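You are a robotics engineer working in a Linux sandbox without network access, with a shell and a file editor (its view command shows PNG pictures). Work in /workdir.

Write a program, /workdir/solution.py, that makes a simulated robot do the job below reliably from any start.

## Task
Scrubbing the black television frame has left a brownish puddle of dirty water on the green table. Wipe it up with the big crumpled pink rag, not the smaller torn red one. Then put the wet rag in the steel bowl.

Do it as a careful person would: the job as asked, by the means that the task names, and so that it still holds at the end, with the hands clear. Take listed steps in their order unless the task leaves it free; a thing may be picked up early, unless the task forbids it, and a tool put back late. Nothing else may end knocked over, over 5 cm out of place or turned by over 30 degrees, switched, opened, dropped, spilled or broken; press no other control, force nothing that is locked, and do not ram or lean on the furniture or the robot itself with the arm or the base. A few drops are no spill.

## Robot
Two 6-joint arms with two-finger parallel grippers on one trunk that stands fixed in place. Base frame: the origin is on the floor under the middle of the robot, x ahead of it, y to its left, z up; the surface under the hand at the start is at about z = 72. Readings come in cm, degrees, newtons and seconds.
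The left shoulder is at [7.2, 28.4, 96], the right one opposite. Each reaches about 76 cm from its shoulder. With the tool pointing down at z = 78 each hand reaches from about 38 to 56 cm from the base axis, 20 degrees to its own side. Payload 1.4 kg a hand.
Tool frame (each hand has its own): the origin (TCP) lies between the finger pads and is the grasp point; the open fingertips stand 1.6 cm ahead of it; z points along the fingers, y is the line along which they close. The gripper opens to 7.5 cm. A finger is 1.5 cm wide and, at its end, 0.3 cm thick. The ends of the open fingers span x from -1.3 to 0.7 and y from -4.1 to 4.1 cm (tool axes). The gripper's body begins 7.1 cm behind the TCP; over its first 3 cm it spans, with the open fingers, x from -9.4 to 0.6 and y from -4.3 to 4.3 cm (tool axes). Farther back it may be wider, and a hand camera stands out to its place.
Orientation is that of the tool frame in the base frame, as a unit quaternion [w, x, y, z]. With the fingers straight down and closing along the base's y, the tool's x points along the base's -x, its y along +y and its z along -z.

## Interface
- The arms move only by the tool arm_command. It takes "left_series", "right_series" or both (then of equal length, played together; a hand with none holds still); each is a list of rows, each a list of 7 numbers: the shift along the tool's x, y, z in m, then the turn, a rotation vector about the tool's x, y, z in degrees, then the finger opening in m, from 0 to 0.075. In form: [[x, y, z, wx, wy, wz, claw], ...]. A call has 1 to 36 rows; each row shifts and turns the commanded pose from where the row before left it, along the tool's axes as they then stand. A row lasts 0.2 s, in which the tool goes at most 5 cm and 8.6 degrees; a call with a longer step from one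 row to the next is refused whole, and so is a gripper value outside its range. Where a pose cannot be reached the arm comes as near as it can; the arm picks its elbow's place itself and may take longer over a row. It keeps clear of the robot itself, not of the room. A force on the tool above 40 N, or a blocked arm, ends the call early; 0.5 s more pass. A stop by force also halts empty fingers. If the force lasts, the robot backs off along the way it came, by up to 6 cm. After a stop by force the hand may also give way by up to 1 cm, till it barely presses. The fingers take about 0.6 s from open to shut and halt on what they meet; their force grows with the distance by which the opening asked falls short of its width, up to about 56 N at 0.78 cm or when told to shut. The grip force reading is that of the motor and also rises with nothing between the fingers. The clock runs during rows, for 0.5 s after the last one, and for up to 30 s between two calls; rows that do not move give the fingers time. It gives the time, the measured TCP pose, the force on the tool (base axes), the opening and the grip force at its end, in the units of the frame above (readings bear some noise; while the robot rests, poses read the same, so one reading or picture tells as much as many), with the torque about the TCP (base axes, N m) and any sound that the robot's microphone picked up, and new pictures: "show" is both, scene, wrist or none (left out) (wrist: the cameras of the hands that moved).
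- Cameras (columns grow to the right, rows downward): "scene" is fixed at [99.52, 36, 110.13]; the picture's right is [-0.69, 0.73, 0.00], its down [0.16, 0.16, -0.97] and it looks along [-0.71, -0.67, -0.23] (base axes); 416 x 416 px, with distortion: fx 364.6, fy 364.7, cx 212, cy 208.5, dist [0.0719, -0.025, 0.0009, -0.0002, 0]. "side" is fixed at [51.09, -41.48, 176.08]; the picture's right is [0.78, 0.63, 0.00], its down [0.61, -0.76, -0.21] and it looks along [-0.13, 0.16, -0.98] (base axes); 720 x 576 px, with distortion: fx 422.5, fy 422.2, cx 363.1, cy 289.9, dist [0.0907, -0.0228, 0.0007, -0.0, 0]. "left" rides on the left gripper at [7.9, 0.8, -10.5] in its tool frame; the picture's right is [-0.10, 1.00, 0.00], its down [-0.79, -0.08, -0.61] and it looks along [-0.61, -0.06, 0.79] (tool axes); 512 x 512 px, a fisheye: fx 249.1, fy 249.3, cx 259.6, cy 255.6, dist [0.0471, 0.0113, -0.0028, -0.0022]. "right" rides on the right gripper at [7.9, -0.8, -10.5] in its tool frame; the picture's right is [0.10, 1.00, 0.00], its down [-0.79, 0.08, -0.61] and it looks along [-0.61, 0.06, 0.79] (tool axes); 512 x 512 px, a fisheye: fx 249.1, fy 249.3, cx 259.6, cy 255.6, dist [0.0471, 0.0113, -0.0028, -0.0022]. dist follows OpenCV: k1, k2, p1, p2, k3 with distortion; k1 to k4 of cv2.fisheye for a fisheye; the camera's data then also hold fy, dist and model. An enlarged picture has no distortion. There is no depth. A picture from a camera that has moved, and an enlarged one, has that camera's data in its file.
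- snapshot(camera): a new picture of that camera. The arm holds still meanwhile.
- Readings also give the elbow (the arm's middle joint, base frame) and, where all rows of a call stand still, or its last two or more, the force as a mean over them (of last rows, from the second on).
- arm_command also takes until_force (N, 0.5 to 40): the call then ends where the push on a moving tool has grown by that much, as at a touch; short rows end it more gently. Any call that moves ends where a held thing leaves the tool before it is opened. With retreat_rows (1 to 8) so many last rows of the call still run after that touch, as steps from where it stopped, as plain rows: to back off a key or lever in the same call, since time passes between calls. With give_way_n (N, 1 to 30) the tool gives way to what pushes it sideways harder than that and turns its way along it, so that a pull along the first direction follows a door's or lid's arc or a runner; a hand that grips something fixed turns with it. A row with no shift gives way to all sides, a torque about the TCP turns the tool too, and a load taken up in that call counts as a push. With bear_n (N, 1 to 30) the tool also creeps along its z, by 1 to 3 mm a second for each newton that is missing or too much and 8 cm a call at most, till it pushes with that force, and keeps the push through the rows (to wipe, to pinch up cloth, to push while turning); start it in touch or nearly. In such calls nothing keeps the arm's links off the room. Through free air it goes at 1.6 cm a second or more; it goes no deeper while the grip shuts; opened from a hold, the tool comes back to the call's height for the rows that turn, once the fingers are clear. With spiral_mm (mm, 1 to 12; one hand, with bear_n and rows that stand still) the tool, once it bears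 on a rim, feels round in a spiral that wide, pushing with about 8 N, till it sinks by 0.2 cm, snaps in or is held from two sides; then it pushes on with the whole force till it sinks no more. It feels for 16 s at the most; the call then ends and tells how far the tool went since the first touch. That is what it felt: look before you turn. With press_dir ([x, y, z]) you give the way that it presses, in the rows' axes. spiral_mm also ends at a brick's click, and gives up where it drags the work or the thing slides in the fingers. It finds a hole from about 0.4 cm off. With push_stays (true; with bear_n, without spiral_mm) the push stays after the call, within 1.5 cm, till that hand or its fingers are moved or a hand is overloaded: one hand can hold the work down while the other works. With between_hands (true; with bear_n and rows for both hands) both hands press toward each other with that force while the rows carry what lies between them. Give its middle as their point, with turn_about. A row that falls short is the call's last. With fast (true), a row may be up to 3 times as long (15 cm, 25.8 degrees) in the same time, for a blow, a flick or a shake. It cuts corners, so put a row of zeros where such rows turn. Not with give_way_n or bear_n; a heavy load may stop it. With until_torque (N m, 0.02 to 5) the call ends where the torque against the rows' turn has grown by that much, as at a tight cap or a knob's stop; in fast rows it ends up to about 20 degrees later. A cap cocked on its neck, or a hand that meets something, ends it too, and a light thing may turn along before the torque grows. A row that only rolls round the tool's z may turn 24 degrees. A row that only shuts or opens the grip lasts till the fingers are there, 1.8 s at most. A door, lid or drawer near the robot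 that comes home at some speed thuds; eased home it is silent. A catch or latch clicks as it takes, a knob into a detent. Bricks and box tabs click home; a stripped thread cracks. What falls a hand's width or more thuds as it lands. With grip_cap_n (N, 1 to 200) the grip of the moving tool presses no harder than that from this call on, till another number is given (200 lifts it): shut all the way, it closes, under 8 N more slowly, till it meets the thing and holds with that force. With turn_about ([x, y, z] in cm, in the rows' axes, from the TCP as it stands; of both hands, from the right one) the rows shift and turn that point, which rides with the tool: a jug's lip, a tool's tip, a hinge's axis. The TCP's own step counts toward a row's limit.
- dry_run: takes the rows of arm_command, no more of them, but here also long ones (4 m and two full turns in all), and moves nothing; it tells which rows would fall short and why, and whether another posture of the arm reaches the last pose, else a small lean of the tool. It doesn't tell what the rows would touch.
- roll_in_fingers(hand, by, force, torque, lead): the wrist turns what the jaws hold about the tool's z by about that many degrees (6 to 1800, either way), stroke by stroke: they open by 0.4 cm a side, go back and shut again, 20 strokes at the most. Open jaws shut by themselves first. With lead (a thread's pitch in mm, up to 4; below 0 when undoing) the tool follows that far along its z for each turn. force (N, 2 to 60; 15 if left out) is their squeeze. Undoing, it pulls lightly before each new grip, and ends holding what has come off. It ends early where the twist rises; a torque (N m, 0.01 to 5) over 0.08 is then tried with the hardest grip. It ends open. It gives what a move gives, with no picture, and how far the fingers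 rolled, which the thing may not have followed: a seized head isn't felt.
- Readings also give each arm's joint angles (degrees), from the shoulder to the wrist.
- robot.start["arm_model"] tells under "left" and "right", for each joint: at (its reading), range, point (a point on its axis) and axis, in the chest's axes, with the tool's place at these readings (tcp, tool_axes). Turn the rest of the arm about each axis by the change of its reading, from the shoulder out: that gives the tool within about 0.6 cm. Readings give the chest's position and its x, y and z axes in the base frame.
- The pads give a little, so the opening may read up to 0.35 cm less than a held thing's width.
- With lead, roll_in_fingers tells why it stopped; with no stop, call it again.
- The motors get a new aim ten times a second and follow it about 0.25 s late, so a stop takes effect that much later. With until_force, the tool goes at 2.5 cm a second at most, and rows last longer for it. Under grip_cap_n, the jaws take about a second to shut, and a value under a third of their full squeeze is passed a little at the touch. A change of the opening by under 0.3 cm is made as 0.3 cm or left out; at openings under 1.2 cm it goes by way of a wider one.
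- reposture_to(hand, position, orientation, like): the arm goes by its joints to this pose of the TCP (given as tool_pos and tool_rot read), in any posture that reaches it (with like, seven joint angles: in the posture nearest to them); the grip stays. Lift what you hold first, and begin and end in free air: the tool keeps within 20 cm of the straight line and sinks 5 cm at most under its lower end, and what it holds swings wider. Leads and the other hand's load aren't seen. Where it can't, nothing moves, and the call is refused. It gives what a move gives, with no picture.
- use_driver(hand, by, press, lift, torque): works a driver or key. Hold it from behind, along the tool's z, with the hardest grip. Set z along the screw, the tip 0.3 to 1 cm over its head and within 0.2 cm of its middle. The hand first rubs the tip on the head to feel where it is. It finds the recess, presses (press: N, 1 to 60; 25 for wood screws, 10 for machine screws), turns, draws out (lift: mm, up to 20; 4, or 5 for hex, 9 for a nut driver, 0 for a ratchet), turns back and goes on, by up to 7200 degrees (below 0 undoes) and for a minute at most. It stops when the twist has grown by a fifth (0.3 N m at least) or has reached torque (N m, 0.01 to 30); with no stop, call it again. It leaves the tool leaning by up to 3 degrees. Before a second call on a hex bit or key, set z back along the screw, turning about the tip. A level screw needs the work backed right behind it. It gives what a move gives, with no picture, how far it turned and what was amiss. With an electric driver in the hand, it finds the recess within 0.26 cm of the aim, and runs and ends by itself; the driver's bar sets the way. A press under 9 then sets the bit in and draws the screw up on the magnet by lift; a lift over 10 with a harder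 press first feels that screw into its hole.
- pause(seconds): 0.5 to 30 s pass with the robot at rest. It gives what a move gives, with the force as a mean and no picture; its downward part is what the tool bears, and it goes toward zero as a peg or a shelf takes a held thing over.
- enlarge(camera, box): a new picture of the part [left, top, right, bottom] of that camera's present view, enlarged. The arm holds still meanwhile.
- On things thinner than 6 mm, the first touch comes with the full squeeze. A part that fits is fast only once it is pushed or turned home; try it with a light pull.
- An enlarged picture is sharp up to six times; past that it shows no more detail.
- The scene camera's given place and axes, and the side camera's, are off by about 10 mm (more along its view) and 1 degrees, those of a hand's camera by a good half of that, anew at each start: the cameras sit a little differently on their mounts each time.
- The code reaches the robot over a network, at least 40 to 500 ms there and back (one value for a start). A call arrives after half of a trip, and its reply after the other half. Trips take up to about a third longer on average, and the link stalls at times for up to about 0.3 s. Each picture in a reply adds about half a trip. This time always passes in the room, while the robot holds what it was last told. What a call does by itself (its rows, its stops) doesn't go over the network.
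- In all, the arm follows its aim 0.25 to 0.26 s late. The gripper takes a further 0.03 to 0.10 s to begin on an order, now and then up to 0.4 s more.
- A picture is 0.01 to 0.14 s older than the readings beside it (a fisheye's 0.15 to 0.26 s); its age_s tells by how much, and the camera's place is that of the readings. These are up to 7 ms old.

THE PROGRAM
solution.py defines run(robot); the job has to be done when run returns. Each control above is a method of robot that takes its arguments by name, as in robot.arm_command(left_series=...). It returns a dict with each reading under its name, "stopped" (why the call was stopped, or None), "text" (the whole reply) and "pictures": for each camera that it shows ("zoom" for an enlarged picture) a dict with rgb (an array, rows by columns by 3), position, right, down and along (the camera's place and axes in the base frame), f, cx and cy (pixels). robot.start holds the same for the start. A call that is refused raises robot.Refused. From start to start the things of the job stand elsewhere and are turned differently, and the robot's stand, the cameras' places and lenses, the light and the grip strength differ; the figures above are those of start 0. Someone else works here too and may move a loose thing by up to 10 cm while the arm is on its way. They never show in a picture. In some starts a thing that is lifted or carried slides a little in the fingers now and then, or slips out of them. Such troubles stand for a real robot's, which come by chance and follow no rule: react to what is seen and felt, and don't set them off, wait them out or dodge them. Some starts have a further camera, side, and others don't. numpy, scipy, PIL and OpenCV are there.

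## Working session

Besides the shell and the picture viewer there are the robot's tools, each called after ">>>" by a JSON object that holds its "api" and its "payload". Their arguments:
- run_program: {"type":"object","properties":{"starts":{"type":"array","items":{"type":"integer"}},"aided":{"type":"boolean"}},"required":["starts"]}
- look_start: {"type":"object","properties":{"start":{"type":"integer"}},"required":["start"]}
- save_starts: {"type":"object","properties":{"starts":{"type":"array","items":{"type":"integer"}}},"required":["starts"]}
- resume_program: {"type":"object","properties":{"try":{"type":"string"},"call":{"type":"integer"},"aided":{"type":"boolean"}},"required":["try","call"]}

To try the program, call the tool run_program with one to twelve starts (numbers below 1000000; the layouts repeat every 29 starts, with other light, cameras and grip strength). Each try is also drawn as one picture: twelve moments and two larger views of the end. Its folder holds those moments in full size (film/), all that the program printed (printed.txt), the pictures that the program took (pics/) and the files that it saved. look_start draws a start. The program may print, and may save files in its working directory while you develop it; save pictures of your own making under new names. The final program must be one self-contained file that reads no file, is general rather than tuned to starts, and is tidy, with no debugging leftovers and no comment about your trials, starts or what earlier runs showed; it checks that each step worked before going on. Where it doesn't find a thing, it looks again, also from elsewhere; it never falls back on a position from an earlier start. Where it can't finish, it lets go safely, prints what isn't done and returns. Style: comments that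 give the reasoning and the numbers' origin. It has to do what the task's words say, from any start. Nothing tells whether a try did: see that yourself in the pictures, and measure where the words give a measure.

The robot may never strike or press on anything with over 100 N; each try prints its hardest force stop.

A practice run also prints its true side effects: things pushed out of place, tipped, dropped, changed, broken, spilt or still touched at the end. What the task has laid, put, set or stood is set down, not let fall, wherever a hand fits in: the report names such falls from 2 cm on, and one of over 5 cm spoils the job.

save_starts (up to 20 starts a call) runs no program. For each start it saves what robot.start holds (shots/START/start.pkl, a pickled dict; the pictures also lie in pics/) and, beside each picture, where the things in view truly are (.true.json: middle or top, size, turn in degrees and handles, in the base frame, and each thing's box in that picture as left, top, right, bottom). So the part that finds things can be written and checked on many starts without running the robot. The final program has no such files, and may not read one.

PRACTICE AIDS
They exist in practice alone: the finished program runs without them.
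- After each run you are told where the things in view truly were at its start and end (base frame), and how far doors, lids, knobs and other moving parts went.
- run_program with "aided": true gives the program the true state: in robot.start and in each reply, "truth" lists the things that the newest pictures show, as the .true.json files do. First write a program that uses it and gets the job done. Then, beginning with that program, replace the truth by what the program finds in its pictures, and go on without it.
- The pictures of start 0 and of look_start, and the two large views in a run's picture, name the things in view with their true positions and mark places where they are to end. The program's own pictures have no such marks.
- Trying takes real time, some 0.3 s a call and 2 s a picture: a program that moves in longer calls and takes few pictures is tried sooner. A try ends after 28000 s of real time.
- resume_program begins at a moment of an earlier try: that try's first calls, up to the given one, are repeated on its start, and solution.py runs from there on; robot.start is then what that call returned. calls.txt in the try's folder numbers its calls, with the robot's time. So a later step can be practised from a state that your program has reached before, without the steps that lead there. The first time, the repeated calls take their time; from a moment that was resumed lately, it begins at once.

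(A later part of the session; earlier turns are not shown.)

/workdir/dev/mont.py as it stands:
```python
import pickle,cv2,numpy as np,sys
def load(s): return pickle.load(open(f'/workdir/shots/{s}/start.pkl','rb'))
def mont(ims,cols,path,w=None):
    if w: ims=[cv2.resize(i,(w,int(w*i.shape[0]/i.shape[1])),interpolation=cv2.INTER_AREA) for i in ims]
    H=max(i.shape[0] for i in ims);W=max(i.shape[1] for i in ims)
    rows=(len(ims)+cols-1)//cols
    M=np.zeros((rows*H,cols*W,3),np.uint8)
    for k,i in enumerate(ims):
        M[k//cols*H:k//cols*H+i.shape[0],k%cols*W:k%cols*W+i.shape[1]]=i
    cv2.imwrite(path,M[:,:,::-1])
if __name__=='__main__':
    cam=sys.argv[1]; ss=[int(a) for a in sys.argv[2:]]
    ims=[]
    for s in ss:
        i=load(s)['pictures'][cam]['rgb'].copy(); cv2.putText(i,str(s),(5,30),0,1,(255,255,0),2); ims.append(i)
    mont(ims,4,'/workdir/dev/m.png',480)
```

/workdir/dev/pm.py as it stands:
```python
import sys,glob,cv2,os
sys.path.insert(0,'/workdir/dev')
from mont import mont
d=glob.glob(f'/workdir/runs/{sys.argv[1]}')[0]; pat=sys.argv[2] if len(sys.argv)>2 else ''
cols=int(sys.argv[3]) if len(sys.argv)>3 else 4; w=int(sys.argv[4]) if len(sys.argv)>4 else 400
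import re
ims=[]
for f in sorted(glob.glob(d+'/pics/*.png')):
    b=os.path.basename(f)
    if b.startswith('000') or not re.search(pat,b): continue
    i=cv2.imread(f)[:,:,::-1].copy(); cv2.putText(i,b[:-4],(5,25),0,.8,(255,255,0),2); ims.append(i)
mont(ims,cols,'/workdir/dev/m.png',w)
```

>>> {"api": "run_program", "payload": {"starts": [135,141,143,144,130,138,171,160,147,156,158,165], "aided": false}}

```text
start 135: the program ran to its end; ended at 106 s after 56 calls; force stops 0; side effects: none; picture: runs/012_start135/film.png
truly, at the start (base frame, cm): pink rag middle [65.1, -45.8, 73.0], its own corners [[65.9, -37.0, 72.6], [55.7, -49.4, 72.1], [73.3, -58.6, 72.1], [75.1, -45.2, 72.1]], 77% lying open; wash bowl middle [40.4, -3.7, 76.5], turned -143.0 degrees; purple toothbrush middle [63.8, -24.9, 72.8], turned -21.0 degrees; steel scriber middle [64.6, -36.8, 72.3], turned -24.0 degrees; white offcut of wire middle [60.0, -58.4, 72.1]; pliers handle middle [70.8, -40.6, 72.6], turned to 0.1 degrees (shut 0.0, open 32.0)
truly, at the end (base frame, cm): pink rag middle [39.5, -3.7, 74.5], its own corners [[35.7, -3.6, 72.9], [42.7, -6.8, 72.7], [45.6, -2.6, 73.6], [42.6, -0.7, 72.4]], 20% lying open; wash bowl middle [40.4, -3.7, 76.5], turned -143.0 degrees; purple toothbrush middle [65.7, -25.7, 72.8], turned -19.0 degrees; steel scriber middle [64.6, -36.8, 72.3], turned -24.0 degrees
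truly, parts that move: pliers handle turns from 0 (shut) to 32 (open) degrees: 0.1 at the start, 0.1 to 0.1 on the way, 0.1 at the end; television channel up key slides from 0 (shut) to 2 (open) mm: -0 at the start, -0 to -0 on the way, -0 at the end; front box flap turns from -90 (shut) to 112 (open) degrees: 112.2 at the start, 112.2 to 112.2 on the way, 112.2 at the end; television channel down key slides from 0 (shut) to 2 (open) mm: -0 at the start, -0 to -0 on the way, -0 at the end; television volume up key slides from 0 (shut) to 2 (open) mm: -0 at the start, -0 to -0 on the way, -0 at the end
wipes 2 left 0.0 misses 0 t 105.7

start 141: the program ran to its end; ended at 116 s after 58 calls; force stops 0; side effects: none; picture: runs/012_start141/film.png
truly, at the start (base frame, cm): pink rag middle [61.5, -49.3, 73.0], its own corners [[62.4, -40.6, 72.6], [52.2, -52.9, 72.1], [69.7, -62.2, 72.1], [71.6, -48.7, 72.1]], 77% lying open; wash bowl middle [30.7, -8.5, 76.5], turned -11.0 degrees; purple toothbrush middle [60.2, -28.4, 72.8], turned -21.0 degrees
truly, at the end (base frame, cm): pink rag middle [29.4, -7.3, 74.4], its own corners [[29.7, -4.9, 72.8], [28.1, -13.7, 74.1], [33.5, -8.0, 72.4], [32.8, -3.5, 73.7]], 22% lying open; wash bowl middle [30.7, -8.5, 76.5], turned -11.0 degrees; purple toothbrush middle [60.4, -28.1, 72.8], turned -25.0 degrees; steel scriber middle [61.0, -40.3, 72.3], turned -24.0 degrees; small red screwdriver middle [74.8, -36.8, 72.6], turned -13.0 degrees; pliers handle middle [67.2, -44.2, 72.6], turned to 0.1 degrees (shut 0.0, open 32.0); red pliers middle [68.8, -42.6, 72.6], turned -32.0 degrees
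truly, parts that move: pliers handle turns from 0 (shut) to 32 (open) degrees: 0.1 at the start, 0.1 to 0.1 on the way, 0.1 at the end; television power key slides from 0 (shut) to 2 (open) mm: -0 at the start, -0 to -0 on the way, -0 at the end; television channel up key slides from 0 (shut) to 2 (open) mm: -0 at the start, -0 to -0 on the way, -0 at the end; television channel down key slides from 0 (shut) to 2 (open) mm: -0 at the start, -0 to -0 on the way, -0 at the end; television volume up key slides from 0 (shut) to 2 (open) mm: -0 at the start, -0 to -0 on the way, -0 at the end; television volume down key slides from 0 (shut) to 2 (open) mm: -0 at the start, -0 to -0 on the way, -0 at the end; television menu key slides from 0 (shut) to 2 (open) mm: -0 at the start, -0 to -0 on the way, -0 at the end; front box flap turns from -90 (shut) to 112 (open) degrees: 112.2 at the start, 112.2 to 112.2 on the way, 112.2 at the end
wipes 2 left 0.0 misses 0 t 116.0

start 143: the program ran to its end; ended at 140 s after 74 calls; force stops 0; side effects: none; picture: runs/012_start143/film.png
truly, at the start (base frame, cm): pink rag middle [65.1, -52.8, 73.0], its own corners [[65.9, -44.1, 72.6], [55.7, -56.5, 72.1], [73.3, -65.7, 72.1], [75.2, -52.2, 72.1]], 77% lying open; wash bowl middle [33.0, -9.0, 76.5], turned -131.0 degrees; purple toothbrush middle [63.8, -32.0, 72.8], turned -21.0 degrees; steel scriber middle [64.6, -43.8, 72.3], turned -24.0 degrees
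truly, at the end (base frame, cm): pink rag middle [32.0, -9.5, 74.2], its own corners [[30.3, -8.1, 72.4], [32.6, -12.6, 72.6], [29.6, -11.4, 72.8], [32.8, -6.7, 72.4]], 17% lying open; wash bowl middle [33.0, -9.0, 76.5], turned -131.0 degrees; purple toothbrush middle [63.8, -32.0, 72.8], turned -21.0 degrees; steel scriber middle [64.6, -43.8, 72.3], turned -24.0 degrees
truly, parts that move: pliers handle turns from 0 (shut) to 32 (open) degrees: 0.1 at the start, 0.1 to 0.1 on the way, 0.1 at the end; television power key slides from 0 (shut) to 2 (open) mm: -0 at the start, -0 to -0 on the way, -0 at the end; television channel up key slides from 0 (shut) to 2 (open) mm: -0 at the start, -0 to -0 on the way, -0 at the end; television channel down key slides from 0 (shut) to 2 (open) mm: -0 at the start, -0 to -0 on the way, -0 at the end; front box flap turns from -90 (shut) to 112 (open) degrees: 112.2 at the start, 112.2 to 112.2 on the way, 112.2 at the end; television volume up key slides from 0 (shut) to 2 (open) mm: -0 at the start, -0 to -0 on the way, -0 at the end
wipes 3 left 0.390625 misses 0 t 139.8

start 144: the program ran to its end; ended at 194 s after 133 calls; force stops 0; side effects: pink rag was laid on the spill, not wiped over it; picture: runs/012_start144/film.png
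truly, at the start (base frame, cm): pink rag middle [65.1, -45.8, 73.0], its own corners [[65.9, -37.0, 72.6], [55.7, -49.4, 72.1], [73.3, -58.6, 72.1], [75.2, -45.2, 72.1]], 77% lying open; wash bowl middle [34.8, -10.5, 76.5], turned -103.0 degrees; white offcut of wire middle [60.0, -58.4, 72.1]; steel scriber middle [64.6, -36.8, 72.3], turned -24.0 degrees
truly, at the end (base frame, cm): pink rag middle [30.4, -50.4, 2.2], its own corners [[35.0, -53.7, 0.9], [25.3, -41.3, 1.0], [21.4, -50.6, 1.4], [32.0, -56.8, 0.8]], 38% lying open; wash bowl middle [34.8, -10.5, 76.5], turned -103.0 degrees; purple toothbrush middle [63.8, -24.9, 72.8], turned -21.0 degrees; steel scriber middle [64.6, -36.8, 72.3], turned -24.0 degrees
truly, parts that move: pliers handle turns from 0 (shut) to 32 (open) degrees: 0.1 at the start, 0.1 to 0.1 on the way, 0.1 at the end; television channel up key slides from 0 (shut) to 2 (open) mm: -0 at the start, -0 to -0 on the way, -0 at the end; television channel down key slides from 0 (shut) to 2 (open) mm: -0 at the start, -0 to -0 on the way, -0 at the end; television volume up key slides from 0 (shut) to 2 (open) mm: -0 at the start, -0 to -0 on the way, -0 at the end; television volume down key slides from 0 (shut) to 2 (open) mm: -0 at the start, -0 to -0 on the way, -0 at the end; television menu key slides from 0 (shut) to 2 (open) mm: -0 at the start, -0 to -0 on the way, -0 at the end; front box flap turns from -90 (shut) to 112 (open) degrees: 112.2 at the start, 112.2 to 112.2 on the way, 112.2 at the end
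Giving up: the fingers get no hold on the rag.
Not done: the puddle is not wiped up.
Not done: the rag is not in the bowl.
wipes 0 left 43.125 misses 8 t 193.6

start 130: the program ran to its end; ended at 210 s after 100 calls; force stops 2, the hardest at 40 N; side effects: none; picture: runs/012_start130/film.png
truly, at the start (base frame, cm): pink rag middle [74.0, 43.9, 73.0], its own corners [[65.3, 44.7, 72.6], [77.7, 34.5, 72.1], [86.9, 52.1, 72.1], [73.5, 54.0, 72.1]], 77% lying open; wash bowl middle [34.9, 7.4, 76.5], turned 118.0 degrees; television front frame middle [36.6, 57.8, 88.4], turned -26.0 degrees; purple toothbrush middle [53.2, 42.6, 72.8], turned 69.0 degrees; television channel up key middle [43.0, 61.8, 74.4], slid to -0.0 (shut 0.0, open 0.2); television channel down key middle [41.3, 62.6, 74.4], slid to -0.0 (shut 0.0, open 0.2); television volume up key middle [39.6, 63.5, 74.4], slid to -0.0 (shut 0.0, open 0.2); television volume down key middle [37.9, 64.3, 74.4], slid to -0.0 (shut 0.0, open 0.2); television menu key middle [36.2, 65.2, 74.4], slid to -0.0 (shut 0.0, open 0.2); television power key middle [34.5, 66.0, 74.4], slid to -0.0 (shut 0.0, open 0.2); small red screwdriver middle [61.5, 57.2, 72.6], turned 77.0 degrees; steel scriber middle [65.1, 43.4, 72.3], turned 66.0 degrees
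truly, at the end (base frame, cm): pink rag middle [35.8, 6.6, 74.7], its own corners [[34.6, 8.1, 72.8], [36.2, 4.5, 73.2], [38.2, 4.3, 72.5], [38.4, 5.8, 74.1]], 19% lying open; wash bowl middle [34.9, 7.4, 76.5], turned 118.0 degrees; purple toothbrush middle [53.2, 42.6, 72.8], turned 69.0 degrees; television front frame middle [36.6, 57.8, 88.4], turned -26.0 degrees; television channel up key middle [43.0, 61.8, 74.4], slid to -0.0 (shut 0.0, open 0.2); small red screwdriver middle [61.5, 57.2, 72.6], turned 77.0 degrees; steel scriber middle [65.1, 43.4, 72.3], turned 66.0 degrees
truly, parts that move: television channel up key slides from 0 (shut) to 2 (open) mm: -0 at the start, -0 to -0 on the way, -0 at the end; television channel down key slides from 0 (shut) to 2 (open) mm: -0 at the start, -0 to -0 on the way, -0 at the end; television volume up key slides from 0 (shut) to 2 (open) mm: -0 at the start, -0 to -0 on the way, -0 at the end; television volume down key slides from 0 (shut) to 2 (open) mm: -0 at the start, -0 to -0 on the way, -0 at the end; television menu key slides from 0 (shut) to 2 (open) mm: -0 at the start, -0 to -0 on the way, -0 at the end; television power key slides from 0 (shut) to 2 (open) mm: -0 at the start, -0 to -0 on the way, -0 at the end; pliers handle turns from 0 (shut) to 32 (open) degrees: 0.1 at the start, 0.1 to 0.1 on the way, 0.1 at the end
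wipes 5 left 0.859375 misses 0 t 209.8

start 138: the program ran to its end; ended at 321 s after 228 calls; force stops 1, the hardest at 40 N; side effects: none; picture: runs/012_start138/film.png
truly, at the start (base frame, cm): pink rag middle [67.0, 50.9, 73.0], its own corners [[58.3, 51.8, 72.6], [70.6, 41.6, 72.1], [79.8, 59.1, 72.1], [66.4, 61.0, 72.1]], 77% lying open; wash bowl middle [28.4, 11.3, 76.5], turned -70.0 degrees; television front frame middle [29.5, 64.8, 88.4], turned -26.0 degrees; purple toothbrush middle [46.1, 49.6, 72.8], turned 69.0 degrees; television channel up key middle [36.0, 68.8, 74.4], slid to -0.0 (shut 0.0, open 0.2); television channel down key middle [34.3, 69.7, 74.4], slid to -0.0 (shut 0.0, open 0.2); television volume up key middle [32.6, 70.5, 74.4], slid to -0.0 (shut 0.0, open 0.2); television volume down key middle [30.9, 71.4, 74.4], slid to -0.0 (shut 0.0, open 0.2); small red screwdriver middle [54.5, 64.2, 72.6], turned 77.0 degrees; television menu key middle [29.2, 72.2, 74.4], slid to -0.0 (shut 0.0, open 0.2); television power key middle [27.5, 73.1, 74.4], slid to -0.0 (shut 0.0, open 0.2); steel scriber middle [58.0, 50.4, 72.3], turned 66.0 degrees; red pliers middle [60.3, 58.2, 72.6], turned 58.0 degrees
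truly, at the end (base frame, cm): pink rag middle [27.7, 11.4, 74.6], its own corners [[22.9, 14.3, 74.5], [27.5, 8.2, 73.4], [32.9, 6.3, 75.2], [29.1, 11.8, 72.4]], 20% lying open; wash bowl middle [28.4, 11.3, 76.5], turned -70.0 degrees; purple toothbrush middle [46.1, 49.6, 72.8], turned 69.0 degrees; television front frame middle [29.5, 64.8, 88.4], turned -26.0 degrees; steel scriber middle [58.0, 50.4, 72.3], turned 66.0 degrees; small red screwdriver middle [54.5, 64.2, 72.6], turned 77.0 degrees; television channel up key middle [36.0, 68.8, 74.4], slid to -0.0 (shut 0.0, open 0.2)
truly, parts that move: television channel up key slides from 0 (shut) to 2 (open) mm: -0 at the start, -0 to -0 on the way, -0 at the end; television channel down key slides from 0 (shut) to 2 (open) mm: -0 at the start, -0 to -0 on the way, -0 at the end; television volume up key slides from 0 (shut) to 2 (open) mm: -0 at the start, -0 to -0 on the way, -0 at the end; television volume down key slides from 0 (shut) to 2 (open) mm: -0 at the start, -0 to -0 on the way, -0 at the end; television menu key slides from 0 (shut) to 2 (open) mm: -0 at the start, -0 to -0 on the way, -0 at the end; television power key slides from 0 (shut) to 2 (open) mm: -0 at the start, -0 to -0 on the way, -0 at the end; pliers handle turns from 0 (shut) to 32 (open) degrees: 0.1 at the start, 0.1 to 0.1 on the way, 0.1 at the end; front box flap turns from -90 (shut) to 112 (open) degrees: 112.2 at the start, 112.2 to 112.2 on the way, 112.2 at the end
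wipes 3 left 0.0 misses 0 t 320.8

start 171: the program ran to its end; ended at 112 s after 58 calls; force stops 0; side effects: none; picture: runs/012_start171/film.png
truly, at the start (base frame, cm): pink rag middle [61.5, -49.3, 73.0], its own corners [[62.4, -40.6, 72.6], [52.2, -52.9, 72.1], [69.7, -62.2, 72.1], [71.6, -48.7, 72.1]], 77% lying open; wash bowl middle [31.3, -21.2, 76.5], turned -21.0 degrees; purple toothbrush middle [60.2, -28.4, 72.8], turned -21.0 degrees; steel scriber middle [61.0, -40.3, 72.3], turned -24.0 degrees
truly, at the end (base frame, cm): pink rag middle [31.0, -20.6, 74.5], its own corners [[27.9, -18.4, 72.4], [34.1, -25.3, 73.6], [35.6, -22.6, 72.4], [31.3, -17.3, 72.5]], 21% lying open; wash bowl middle [31.3, -21.2, 76.5], turned -21.0 degrees; purple toothbrush middle [60.8, -27.6, 72.8], turned -30.0 degrees; steel scriber middle [61.0, -40.3, 72.3], turned -24.0 degrees; small red screwdriver middle [74.8, -36.8, 72.6], turned -13.0 degrees; pliers handle middle [67.2, -44.2, 72.6], turned to 0.1 degrees (shut 0.0, open 32.0); red pliers middle [68.8, -42.6, 72.6], turned -32.0 degrees
truly, parts that move: pliers handle turns from 0 (shut) to 32 (open) degrees: 0.1 at the start, 0.1 to 0.1 on the way, 0.1 at the end; television channel up key slides from 0 (shut) to 2 (open) mm: -0 at the start, -0 to -0 on the way, -0 at the end; television channel down key slides from 0 (shut) to 2 (open) mm: -0 at the start, -0 to -0 on the way, -0 at the end; television volume up key slides from 0 (shut) to 2 (open) mm: -0 at the start, -0 to -0 on the way, -0 at the end; front box flap turns from -90 (shut) to 112 (open) degrees: 112.2 at the start, 112.2 to 112.2 on the way, 112.2 at the end
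wipes 2 left 0.0 misses 0 t 112.3

start 160: the program ran to its end; ended at 181 s after 81 calls; force stops 0; side effects: none; picture: runs/012_start160/film.png
truly, at the start (base frame, cm): pink rag middle [65.1, -45.8, 73.0], its own corners [[65.9, -37.0, 72.6], [55.7, -49.4, 72.1], [73.3, -58.6, 72.1], [75.1, -45.2, 72.1]], 77% lying open; wash bowl middle [31.7, -16.5, 76.5], turned 56.0 degrees; white offcut of wire middle [60.0, -58.4, 72.1]; steel scriber middle [64.6, -36.8, 72.3], turned -24.0 degrees; purple toothbrush middle [63.8, -24.9, 72.8], turned -21.0 degrees
truly, at the end (base frame, cm): pink rag middle [31.1, -16.5, 74.3], its own corners [[29.9, -17.2, 72.6], [29.7, -20.3, 74.0], [31.7, -18.2, 72.4], [34.3, -12.2, 73.4]], 22% lying open; wash bowl middle [31.7, -16.5, 76.5], turned 56.0 degrees; purple toothbrush middle [64.0, -25.2, 72.8], turned -19.0 degrees; steel scriber middle [64.6, -36.8, 72.3], turned -24.0 degrees
truly, parts that move: pliers handle turns from 0 (shut) to 32 (open) degrees: 0.1 at the start, 0.1 to 0.1 on the way, 0.1 at the end; television channel up key slides from 0 (shut) to 2 (open) mm: -0 at the start, -0 to -0 on the way, -0 at the end; television channel down key slides from 0 (shut) to 2 (open) mm: -0 at the start, -0 to -0 on the way, -0 at the end; television volume up key slides from 0 (shut) to 2 (open) mm: -0 at the start, -0 to -0 on the way, -0 at the end; television volume down key slides from 0 (shut) to 2 (open) mm: -0 at the start, -0 to -0 on the way, -0 at the end; television menu key slides from 0 (shut) to 2 (open) mm: -0 at the start, -0 to -0 on the way, -0 at the end; television power key slides from 0 (shut) to 2 (open) mm: -0 at the start, -0 to -0 on the way, -0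 at the end; front box flap turns from -90 (shut) to 112 (open) degrees: 112.2 at the start, 112.2 to 112.2 on the way, 112.2 at the end
wipes 4 left 0.0 misses 0 t 181.2

start 147: the program ran to its end; ended at 224 s after 100 calls; force stops 0; side effects: none; picture: runs/012_start147/film.png
truly, at the start (base frame, cm): pink rag middle [72.1, -45.8, 73.0], its own corners [[73.0, -37.0, 72.6], [62.8, -49.4, 72.1], [80.3, -58.6, 72.1], [82.2, -45.2, 72.1]], 77% lying open; wash bowl middle [35.8, -9.3, 76.5], turned -40.0 degrees; purple toothbrush middle [70.8, -24.9, 72.8], turned -21.0 degrees; steel scriber middle [71.6, -36.8, 72.3], turned -24.0 degrees
truly, at the end (base frame, cm): pink rag middle [36.4, -8.9, 74.3], its own corners [[34.2, -6.9, 72.5], [32.5, -14.4, 74.3], [37.1, -12.6, 72.4], [37.6, -5.0, 74.0]], 20% lying open; wash bowl middle [35.8, -9.3, 76.5], turned -40.0 degrees
truly, parts that move: pliers handle turns from 0 (shut) to 32 (open) degrees: 0.1 at the start, 0.1 to 0.1 on the way, 0.1 at the end; television channel up key slides from 0 (shut) to 2 (open) mm: -0 at the start, -0 to -0 on the way, -0 at the end; television channel down key slides from 0 (shut) to 2 (open) mm: -0 at the start, -0 to -0 on the way, -0 at the end; television volume up key slides from 0 (shut) to 2 (open) mm: -0 at the start, -0 to -0 on the way, -0 at the end; television volume down key slides from 0 (shut) to 2 (open) mm: -0 at the start, -0 to -0 on the way, -0 at the end; television menu key slides from 0 (shut) to 2 (open) mm: -0 at the start, -0 to -0 on the way, -0 at the end; television power key slides from 0 (shut) to 2 (open) mm: -0 at the start, -0 to -0 on the way, -0 at the end; front box flap turns from -90 (shut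) to 112 (open) degrees: 112.2 at the start, 112.2 to 112.2 on the way, 112.2 at the end
wipes 5 left 0.0 misses 0 t 224.2

start 156: the program ran to its end; ended at 159 s after 75 calls; force stops 0; side effects: none; picture: runs/012_start156/film.png
truly, at the start (base frame, cm): pink rag middle [72.1, -45.8, 73.0], its own corners [[73.0, -37.0, 72.6], [62.8, -49.4, 72.1], [80.3, -58.6, 72.1], [82.2, -45.2, 72.1]], 77% lying open; wash bowl middle [42.3, -7.5, 76.5], turned 51.0 degrees
truly, at the end (base frame, cm): pink rag middle [41.9, -7.8, 74.8], its own corners [[39.6, -3.3, 74.5], [40.2, -13.3, 75.7], [40.3, -5.6, 72.4], [43.6, -7.7, 72.7]], 21% lying open; wash bowl middle [42.3, -7.5, 76.5], turned 51.0 degrees
truly, parts that move: pliers handle turns from 0 (shut) to 32 (open) degrees: 0.1 at the start, 0.1 to 0.1 on the way, 0.1 at the end; television channel up key slides from 0 (shut) to 2 (open) mm: -0 at the start, -0 to -0 on the way, -0 at the end; television channel down key slides from 0 (shut) to 2 (open) mm: -0 at the start, -0 to -0 on the way, -0 at the end; front box flap turns from -90 (shut) to 112 (open) degrees: 112.2 at the start, 112.2 to 112.2 on the way, 112.2 at the end
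wipes 3 left 0.0 misses 0 t 158.5

start 158: the program ran to its end; ended at 179 s after 89 calls; force stops 0; side effects: none; picture: runs/012_start158/film.png
truly, at the start (base frame, cm): pink rag middle [72.1, -45.8, 73.0], its own corners [[73.0, -37.0, 72.6], [62.8, -49.4, 72.1], [80.3, -58.6, 72.1], [82.2, -45.2, 72.1]], 77% lying open; wash bowl middle [34.4, -7.0, 76.5], turned 7.0 degrees
truly, at the end (base frame, cm): pink rag middle [33.9, -6.3, 74.7], its own corners [[32.9, -6.1, 74.2], [30.4, -4.4, 77.1], [29.0, -9.6, 75.0], [35.1, -4.7, 72.7]], 16% lying open; wash bowl middle [34.4, -7.0, 76.5], turned 7.0 degrees
truly, parts that move: pliers handle turns from 0 (shut) to 32 (open) degrees: 0.1 at the start, 0.1 to 0.1 on the way, 0.1 at the end; television channel up key slides from 0 (shut) to 2 (open) mm: -0 at the start, -0 to -0 on the way, -0 at the end; television channel down key slides from 0 (shut) to 2 (open) mm: -0 at the start, -0 to -0 on the way, -0 at the end; television volume up key slides from 0 (shut) to 2 (open) mm: -0 at the start, -0 to -0 on the way, -0 at the end; television volume down key slides from 0 (shut) to 2 (open) mm: -0 at the start, -0 to -0 on the way, -0 at the end; television menu key slides from 0 (shut) to 2 (open) mm: -0 at the start, -0 to -0 on the way, -0 at the end; television power key slides from 0 (shut) to 2 (open) mm: -0 at the start, -0 to -0 on the way, -0 at the end; front box flap turns from -90 (shut) to 112 (open) degrees: 112.2 at the start, 112.2 to 112.2 on the way, 112.2 at the end
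wipes 4 left 0.265625 misses 0 t 178.8

start 165: the program ran to its end; ended at 116 s after 59 calls; force stops 0; side effects: none; picture: runs/012_start165/film.png
truly, at the start (base frame, cm): pink rag middle [72.1, -45.8, 73.0], its own corners [[73.0, -37.0, 72.6], [62.8, -49.4, 72.1], [80.3, -58.6, 72.1], [82.2, -45.2, 72.1]], 77% lying open; wash bowl middle [30.6, -13.4, 76.5], turned 108.0 degrees
truly, at the end (base frame, cm): pink rag middle [30.2, -13.1, 74.4], its own corners [[26.5, -10.9, 73.1], [29.5, -18.3, 76.8], [34.0, -17.5, 74.0], [34.8, -10.5, 73.4]], 22% lying open; wash bowl middle [30.6, -13.4, 76.5], turned 108.0 degrees
truly, parts that move: pliers handle turns from 0 (shut) to 32 (open) degrees: 0.1 at the start, 0.1 to 0.1 on the way, 0.1 at the end; television channel down key slides from 0 (shut) to 2 (open) mm: -0 at the start, -0 to -0 on the way, -0 at the end; television volume up key slides from 0 (shut) to 2 (open) mm: -0 at the start, -0 to -0 on the way, -0 at the end; television volume down key slides from 0 (shut) to 2 (open) mm: -0 at the start, -0 to -0 on the way, -0 at the end; television channel up key slides from 0 (shut) to 2 (open) mm: -0 at the start, -0 to -0 on the way, -0 at the end; television menu key slides from 0 (shut) to 2 (open) mm: -0 at the start, -0 to -0 on the way, -0 at the end; front box flap turns from -90 (shut) to 112 (open) degrees: 112.2 at the start, 112.2 to 112.2 on the way, 112.2 at the end; television power key slides from 0 (shut) to 2 (open) mm: -0 at the start, -0 to -0 on the way, -0 at the end
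wipes 2 left 0.0 misses 0 t 115.9
```

```bash
cd /workdir && grep -v "^   rim" runs/012_start144/log.txt | cut -c1-260 | head -48; ls runs/012_start144/pics | grep png | head -30 | tr '\n' ' '
```

```text
bearings [ 64.33 -45.04] [ 50.39 -22.42] [ 34.67 -10.43]
  l t 3.2 cmd [32.98 29.99 97.  ] tilt 28.0 off [-0.11  0.05  0.01] F [4.7, -1.1, 3.8] w 7.5 0.0
  r t 5.3 cmd [ 32.93 -31.96  97.  ] tilt 38.0 off [0.1  0.03 0.05] F [3.5, -1.2, 2.8] w 2.02 0.1
bowl [ 33.38 -10.27] shift 1.3
  r t 8.9 cmd [ 50.39 -22.42  87.  ] tilt 10.0 off [-0.06 -0.02  0.23] F [-8.7, -2.0, -1.0] w 2.02 0.1
bowl [ 33.48 -12.44] shift 2.17
puddle [ 48.94 -25.38]
posture 10 53.91 0
  r t 11.2 cmd [ 48.94 -25.38  80.  ] tilt 10.0 off [0.23 0.23 0.39] F [3.6, 1.9, 1.2] w 2.02 0.1
  r t 13.5 cmd [ 48.94 -25.38  87.  ] tilt 10.0 off [-0.29  0.07 -0.84] F [-1.5, -0.7, -2.7] w 2.02 0.1
puddle low [ 48.75 -25.33]
water 43.12 clutter 63 6.6
  r t 16.8 cmd [ 49.2  -42.18  87.  ] tilt 36.0 off [ 0.03  0.2  -0.47] F [7.8, -1.2, -1.2] w 2.02 0.1
posture 32 0 0
pinch at [ 61.71 -45.7 ] middle [ 61.37 -45.86] area 259.25 spare 10.03 inset 6.6
  r t 20.0 cmd [ 61.71 -45.7   81.  ] tilt 32.0 off [0.06 0.16 0.42] F [-13.2, 4.6, 0.7] w 2.02 0.0
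posture 32 0 0
pinch at [ 62.37 -45.86] middle [ 62.28 -46.18] area 248.75 spare 10.03 inset 7.1
  r t 21.9 cmd [ 62.37 -45.86  79.  ] tilt 32.0 off [-0.18  0.06  0.27] F [-3.9, 1.2, 1.5] w 2.02 0.0
  r t 23.9 cmd [ 62.37 -45.86  71.6 ] tilt 32.0 off [ 1.04 -0.36  2.14] F [-8.4, 3.0, 5.5] w 7.5 0.1
  r t 30.0 cmd [ 62.37 -45.86  71.6 ] tilt 32.0 off [ 1.43 -0.64  2.13] F [-1.3, 0.5, 4.4] w 0.25 8.1
  r t 32.3 cmd [ 62.37 -45.86  84.  ] tilt 32.0 off [-0.45 -0.09 -1.38] F [-2.3, 1.1, -3.0] w 0.23 6.2
  r t 34.3 cmd [ 62.37 -45.86  95.  ] tilt 37.0 off [-0.2  -0.07 -1.54] F [-5.2, 0.6, -3.4] w 0.23 6.5
holding 0.4
lookouts 15 4
  r t 37.2 cmd [ 48.75 -45.33  95.  ] tilt 8.0 off [ 0.13  0.12 -0.63] F [-0.9, 0.5, -1.9] w 0.23 6.5
holding 0.17
  r t 39.8 cmd [ 36.52 -40.95  87.  ] tilt 36.0 off [ 0.18 -0.   -0.06] F [4.4, -1.1, -1.0] w 2.02 0.0
SEARCH pink rag
  r t 42.2 cmd [ 36.52 -40.95  97.  ] tilt 36.0 off [-0.01  0.12 -0.53] F [-0.4, -0.4, -2.3] w 2.02 0.0
  r t 43.9 cmd [ 33.   -30.01  97.  ] tilt 28.0 off [ 0.13 -0.06 -0.03] F [3.0, -0.2, 1.4] w 2.02 0.0
  r t 46.4 cmd [ 29.38 -16.51  97.  ] tilt 28.0 off [-0.19 -0.22 -0.26] F [-3.4, -2.3, -4.2] w 2.02 0.2
  r t 48.8 cmd [19.5  -6.63 97.  ] tilt 28.0 off [ 0.   -0.33 -0.2 ] F [1.1, 0.5, -0.1] w 2.02 0.1
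  r t 52.8 cmd [ 29.38 -43.51  97.  ] tilt 28.0 off [-0.25  0.21 -0.14] F [-2.4, 1.7, -2.1] w 2.02 0.2
  r t 55.3 cmd [ 33.   -30.01  97.  ] tilt 28.0 off [-0.23 -0.05 -0.2 ] F [0.2, 0.0, -0.2] w 2.02 0.1
  r t 58.7 cmd [ 24.97 -46.28  87.  ] tilt 36.0 off [0.07 0.06 0.33] F [-0.1, 1.9, 2.1] w 2.02 0.0
SEARCH pink rag
  r t 61.1 cmd [ 24.97 -46.28  97.  ] tilt 36.0 off [-0.03  0.09 -0.28] F [-0.3, 1.7, -4.7] w 2.02 0.0
  r t 63.4 cmd [ 33.   -30.01  97.  ] tilt 28.0 off [-0.08 -0.08 -0.17] F [-5.2, 1.1, -3.6] w 2.02 0.2
  r t 65.9 cmd [ 29.38 -16.51  97.  ] tilt 28.0 off [-0.24 -0.04 -0.26] F [-3.2, -3.0, -3.1] w 2.02 0.2
  r t 68.3 cmd [19.5  -6.63 97.  ] tilt 28.0 off [ 0.05 -0.4  -0.22] F [-0.6, -3.8, -2.5] w 2.02 0.0
  r t 72.4 cmd [ 29.38 -43.51  97.  ] tilt 28.0 off [-0.11  0.37 -0.21] F [-3.8, 1.2, -4.0] w 2.02 0.1
  r t 74.8 cmd [ 33.   -30.01  97.  ] tilt 28.0 off [-0.22 -0.06 -0.27] F [-2.1, 0.0, -0.9] w 2.02 0.1
  r t 78.2 cmd [ 24.97 -46.29  87.  ] tilt 36.0 off [ 0.25 -0.05  0.28] F [1.2, -3.1, 1.8] w 2.02 0.0
SEARCH pink rag
  r t 80.7 cmd [ 24.97 -46.29  97.  ] tilt 36.0 off [ 0.1   0.03 -0.35] F [0.5, 0.5, -3.0] w 2.02 0.1
  r t 82.9 cmd [ 33.   -30.01  97.  ] tilt 28.0 off [ 0.08 -0.18 -0.2 ] F [-2.3, -0.9, -1.2] w 2.02 0.1
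  r t 85.3 cmd [ 29.38 -16.51  97.  ] tilt 28.0 off [-0.23 -0.19 -0.35] F [0.0, -0.3, 0.7] w 2.02 0.1
000_left.png 000_right.png 000_scene.png 000_side.png 004_right.png 006_right.png 009_right.png 013_right.png 015_right.png 023_right.png 026_right.png 028_right.png 032_right.png 034_right.png 037_right.png 039_right.png 042_scene.png 043_side.png 045_right.png 049_right.png 051_right.png 054_right.png 057_right.png 059_scene.png 060_side.png 062_right.png 066_right.png 068_right.png 071_right.png 074_right.png 
```

View /workdir/runs/012_start144/film.png

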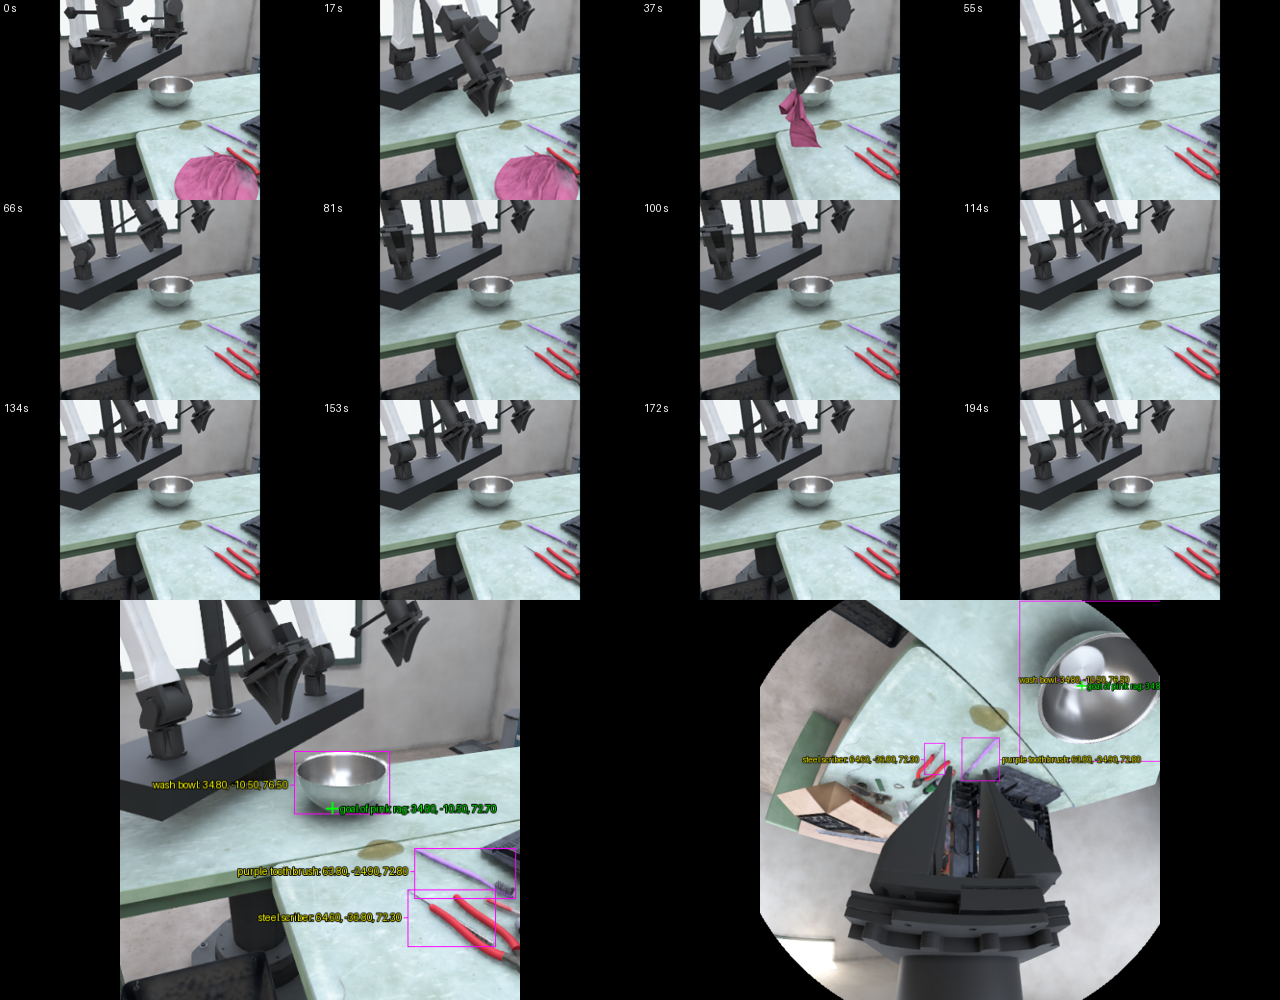

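```bash
cd /workdir && python3 dev/pm.py runs/012_start144 '0(23|26|28)_right' 3 512; grep -h "^holding" runs/0{09,10,11,12}_*/log.txt | awk '{print $2}' | sort -n | head -40 | tr '\n' ' '; echo; for d in runs/0{09,10,11,12}_*; do echo -n "$d: "; grep -A1 -B1 "^holding" $d/log.txt | grep -o " w [0-9.]* [0-9.]*" | awk '{print $2"/"$3}' | sort -n | sed -n '1p;$p' | tr '\n' ' '; echo; done | head -60; grep -h " w 0.0[0-9]* \| w -0\| w 0.1[0-9]* " runs/0*/log.txt | cut -c1-200 | head -30
```

```text
0.17 0.26 0.31 0.34 0.34 0.37 0.37 0.37 0.4 0.4 0.4 0.4 0.4 0.43 0.43 0.43 0.43 0.43 0.43 0.43 0.46 0.46 0.46 0.49 0.51 0.51 0.54 0.54 0.54 0.54 0.54 0.54 0.54 0.54 0.54 0.54 0.57 0.57 0.57 0.57 
runs/009_start100: 0.34/10.1 0.34/9.9 
runs/009_start101: 0.32/23.0 0.34/24.5 
runs/009_start102: 0.2/52.7 0.2/53.2 
runs/009_start104: 0.26/43.1 0.26/44.7 
runs/009_start107: 0.53/11.9 0.56/12.5 
runs/009_start109: 0.29/51.5 0.29/52.3 
runs/009_start113: 0.23/59.1 0.24/59.3 
runs/009_start116: 0.21/55.6 0.21/56.6 
runs/009_start117: 0.44/7.4 0.47/10.4 
runs/009_start119: 0.25/13.3 0.25/14.0 
runs/009_start89: 0.53/5.5 0.59/9.0 
runs/009_start98: 0.24/51.8 0.26/52.5 
runs/010_start100: 0.19/59.5 0.27/7.1 
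runs/010_start101: 0.34/19.6 0.36/21.1 
runs/010_start107: 0.34/59.5 0.65/17.5 
runs/010_start109: 0.29/51.5 0.39/5.1 
runs/010_start120: 0.22/50.4 0.22/51.3 
runs/010_start121: 0.3/50.0 0.55/5.6 
runs/010_start122: 0.28/13.9 0.28/15.0 
runs/010_start123: 0.39/6.6 0.44/9.6 
runs/010_start124: 0.23/12.8 0.23/13.5 
runs/010_start125: 0.32/13.0 0.35/16.1 
runs/010_start126: 0.46/7.8 0.48/8.6 
runs/010_start128: 
runs/011_start100: 0.27/6.6 0.29/8.7 
runs/011_start107: 0.31/59.5 0.59/16.6 
runs/011_start120: 0.22/50.4 0.22/51.1 
runs/011_start128: 0.39/16.7 0.39/17.6 
runs/011_start131: 0.22/52.5 0.64/5.6 
runs/011_start132: 0.24/22.2 0.26/23.8 
runs/011_start134: 0.21/55.5 0.39/8.6 
runs/011_start137: 0.63/7.0 0.63/8.6 
runs/011_start139: 0.24/16.8 0.24/18.9 
runs/011_start140: 0.56/5.3 0.62/7.8 
runs/011_start142: 0.23/58.7 0.59/8.3 
runs/011_start55: 0.33/10.3 0.36/11.6 
runs/012_start130: 0.31/21.1 0.34/22.0 
runs/012_start135: 0.22/53.4 0.22/54.5 
runs/012_start138: 0.43/6.2 0.43/7.3 
runs/012_start141: 0.27/51.1 0.62/7.3 
runs/012_start143: 0.17/55.5 0.2/56.3 
runs/012_start144: 0.23/6.5 2.02/0.0 
runs/012_start147: 0.27/50.4 0.3/50.3 
runs/012_start156: 0.68/11.5 0.68/12.4 
runs/012_start158: 0.14/59.4 0.16/60.2 
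runs/012_start160: 0.2/52.4 0.2/53.6 
runs/012_start165: 0.7/6.5 0.74/9.0 
runs/012_start171: 0.39/7.1 0.42/8.7 
  r t 72.3 cmd [ 59.78 -23.44  95.  ] tilt 22.0 off [-0.17 -0.39  0.14] F [-12.3, -3.0, -3.8] w 0.19 60.4
  r t 74.2 cmd [ 59.78 -23.44  86.  ] tilt 18.0 off [ 0.21 -0.01  0.96] F [-5.7, -1.1, -0.1] w 0.19 60.1
  r t 76.2 cmd [ 59.78 -23.44  83.  ] tilt 16.0 off [ 0.34 -0.11  0.98] F [3.3, -0.5, 1.4] w 0.19 60.0
  r t 78.6 cmd [ 59.78 -23.44  72.4 ] tilt 16.0 off [ 0.91 -0.06  2.42] F [-2.7, 0.1, 6.8] w 0.19 60.5
  r t 86.5 cmd [ 58.28 -23.44  72.4 ] tilt 16.0 off [ 5.04 -0.33  2.5 ] F [-8.4, 0.1, 5.7] w 0.19 59.7
  r t 92.5 cmd [ 58.28 -23.44  72.4 ] tilt 16.0 off [ 2.65 -0.26  2.17] F [4.3, -0.6, 3.7] w 0.19 60.2
  r t 94.2 cmd [ 58.28 -23.44  84.  ] tilt 16.0 off [-0.37 -0.12 -1.17] F [-3.4, -1.3, -2.6] w 0.19 60.7
  r t 95.9 cmd [ 58.28 -23.44  95.  ] tilt 19.0 off [-0.11  0.05 -0.36] F [-11.3, -2.6, -4.4] w 0.19 59.9
  r t 100.2 cmd [ 42.69 -31.44  95.  ] tilt 6.01 off [-0.09  0.21 -0.46] F [6.6, -0.5, 1.6] w 0.19 60.3
  r t 104.6 cmd [ 56.28 -25.94  95.  ] tilt 15.0 off [ 0.03 -0.16  0.36] F [-10.2, -2.0, -2.8] w 0.19 59.9
  r t 106.5 cmd [ 56.28 -25.94  86.  ] tilt 10.0 off [0.23 0.15 0.79] F [4.3, 0.0, 1.9] w 0.19 60.1
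  r t 108.5 cmd [ 56.28 -25.94  83.  ] tilt 10.0 off [-0.11 -0.06 -0.15] F [10.1, 1.7, 0.1] w 0.19 59.8
  r t 110.8 cmd [ 56.28 -25.94  72.4 ] tilt 10.0 off [0.71 0.12 2.11] F [-2.3, -0.4, 6.1] w 0.19 60.3
  r t 111.7 cmd [ 56.28 -25.94  73.46] tilt 10.0 off [0.67 0.16 1.16] F [6.1, 0.4, 2.7] w 0.19 60.5
  r t 119.6 cmd [ 54.78 -25.94  73.46] tilt 10.0 off [4.44 0.52 1.21] F [-7.3, -3.2, 3.0] w 0.19 59.5
  r t 125.6 cmd [ 54.78 -25.94  73.46] tilt 10.0 off [1.35 0.55 0.93] F [7.6, 2.2, 1.7] w 0.19 59.5
  r t 127.3 cmd [ 54.78 -25.94  84.  ] tilt 10.0 off [-0.28  0.17 -1.06] F [0.8, 0.4, -2.9] w 0.19 60.5
  r t 129.0 cmd [ 54.78 -25.94  95.  ] tilt 12.0 off [-0.15  0.11 -0.77] F [4.9, 1.3, 0.6] w 0.19 59.7
  r t 132.9 cmd [ 42.69 -31.44  95.  ] tilt 6.01 off [-0.08  0.35 -0.23] F [-2.4, 1.0, -1.7] w 0.19 60.2
  r t 134.9 cmd [ 42.69 -31.44 103.  ] tilt 11.0 off [-0.09  0.2  -0.64] F [-2.6, 0.9, -2.9] w 0.19 60.1
  r t 138.2 cmd [ 36.69  -8.16 103.  ] tilt 18.0 off [-0.47 -0.26  0.08] F [-3.7, -5.0, -3.1] w 0.19 59.5
  r t 139.9 cmd [ 35.31  -3.43 103.  ] tilt 18.0 off [-0.44 -0.23  0.05] F [-6.7, -6.7, -5.5] w 0.19 60.5
  r t 142.2 cmd [34.65 -2.9  92.  ] tilt 8.0 off [ 0.09 -0.06  0.45] F [-2.5, -2.5, 1.0] w 0.19 60.0
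  r t 144.3 cmd [34.18 -3.69 84.  ] tilt 8.0 off [-0.08  0.13  0.31] F [1.3, 0.0, 1.7] w 0.19 60.3
  r t 146.4 cmd [33.8  -4.22 77.  ] tilt 8.0 off [-0.13  0.41  0.48] F [-2.4, -0.8, 3.2] w 0.19 59.6
  r t 21.9 cmd [ 60.25 -45.34  70.1 ] tilt 32.0 off [ 1.59 -0.48  2.34] F [-1.2, 1.4, 4.4] w 0.0 38.8
  r t 22.8 cmd [ 60.25 -45.34  75.1 ] tilt 32.0 off [-0.25  0.04 -0.87] F [3.4, -1.4, -3.1] w 0.0 39.4
  r t 57.5 cmd [ 49.72 -51.83  95.  ] tilt 14.0 off [-0.03  0.54  0.38] F [-13.0, 6.7, -4.6] w 0.17 55.8
  r t 80.4 cmd [ 45.72 -30.83  72.4 ] tilt 10.0 off [ 2.39 -0.66  1.37] F [3.5, -1.7, 3.2] w 0.17 56.3
  r t 83.4 cmd [ 45.72 -30.83  95.  ] tilt 10.0 off [-0.21 -0.06 -0.84] F [-4.5, -0.9, -3.5] w 0.17 56.3Traceback (most recent call last):
  File "/workdir/dev/pm.py", line 4, in <module>
    d=glob.glob(f'/workdir/runs/{sys.argv[1]}')[0]; pat=sys.argv[2] if len(sys.argv)>2 else ''
      ~~~~~~~~~~~~~~~~~~~~~~~~~~~~~~~~~~~~~~~~~^^^
IndexError: list index out of range
```

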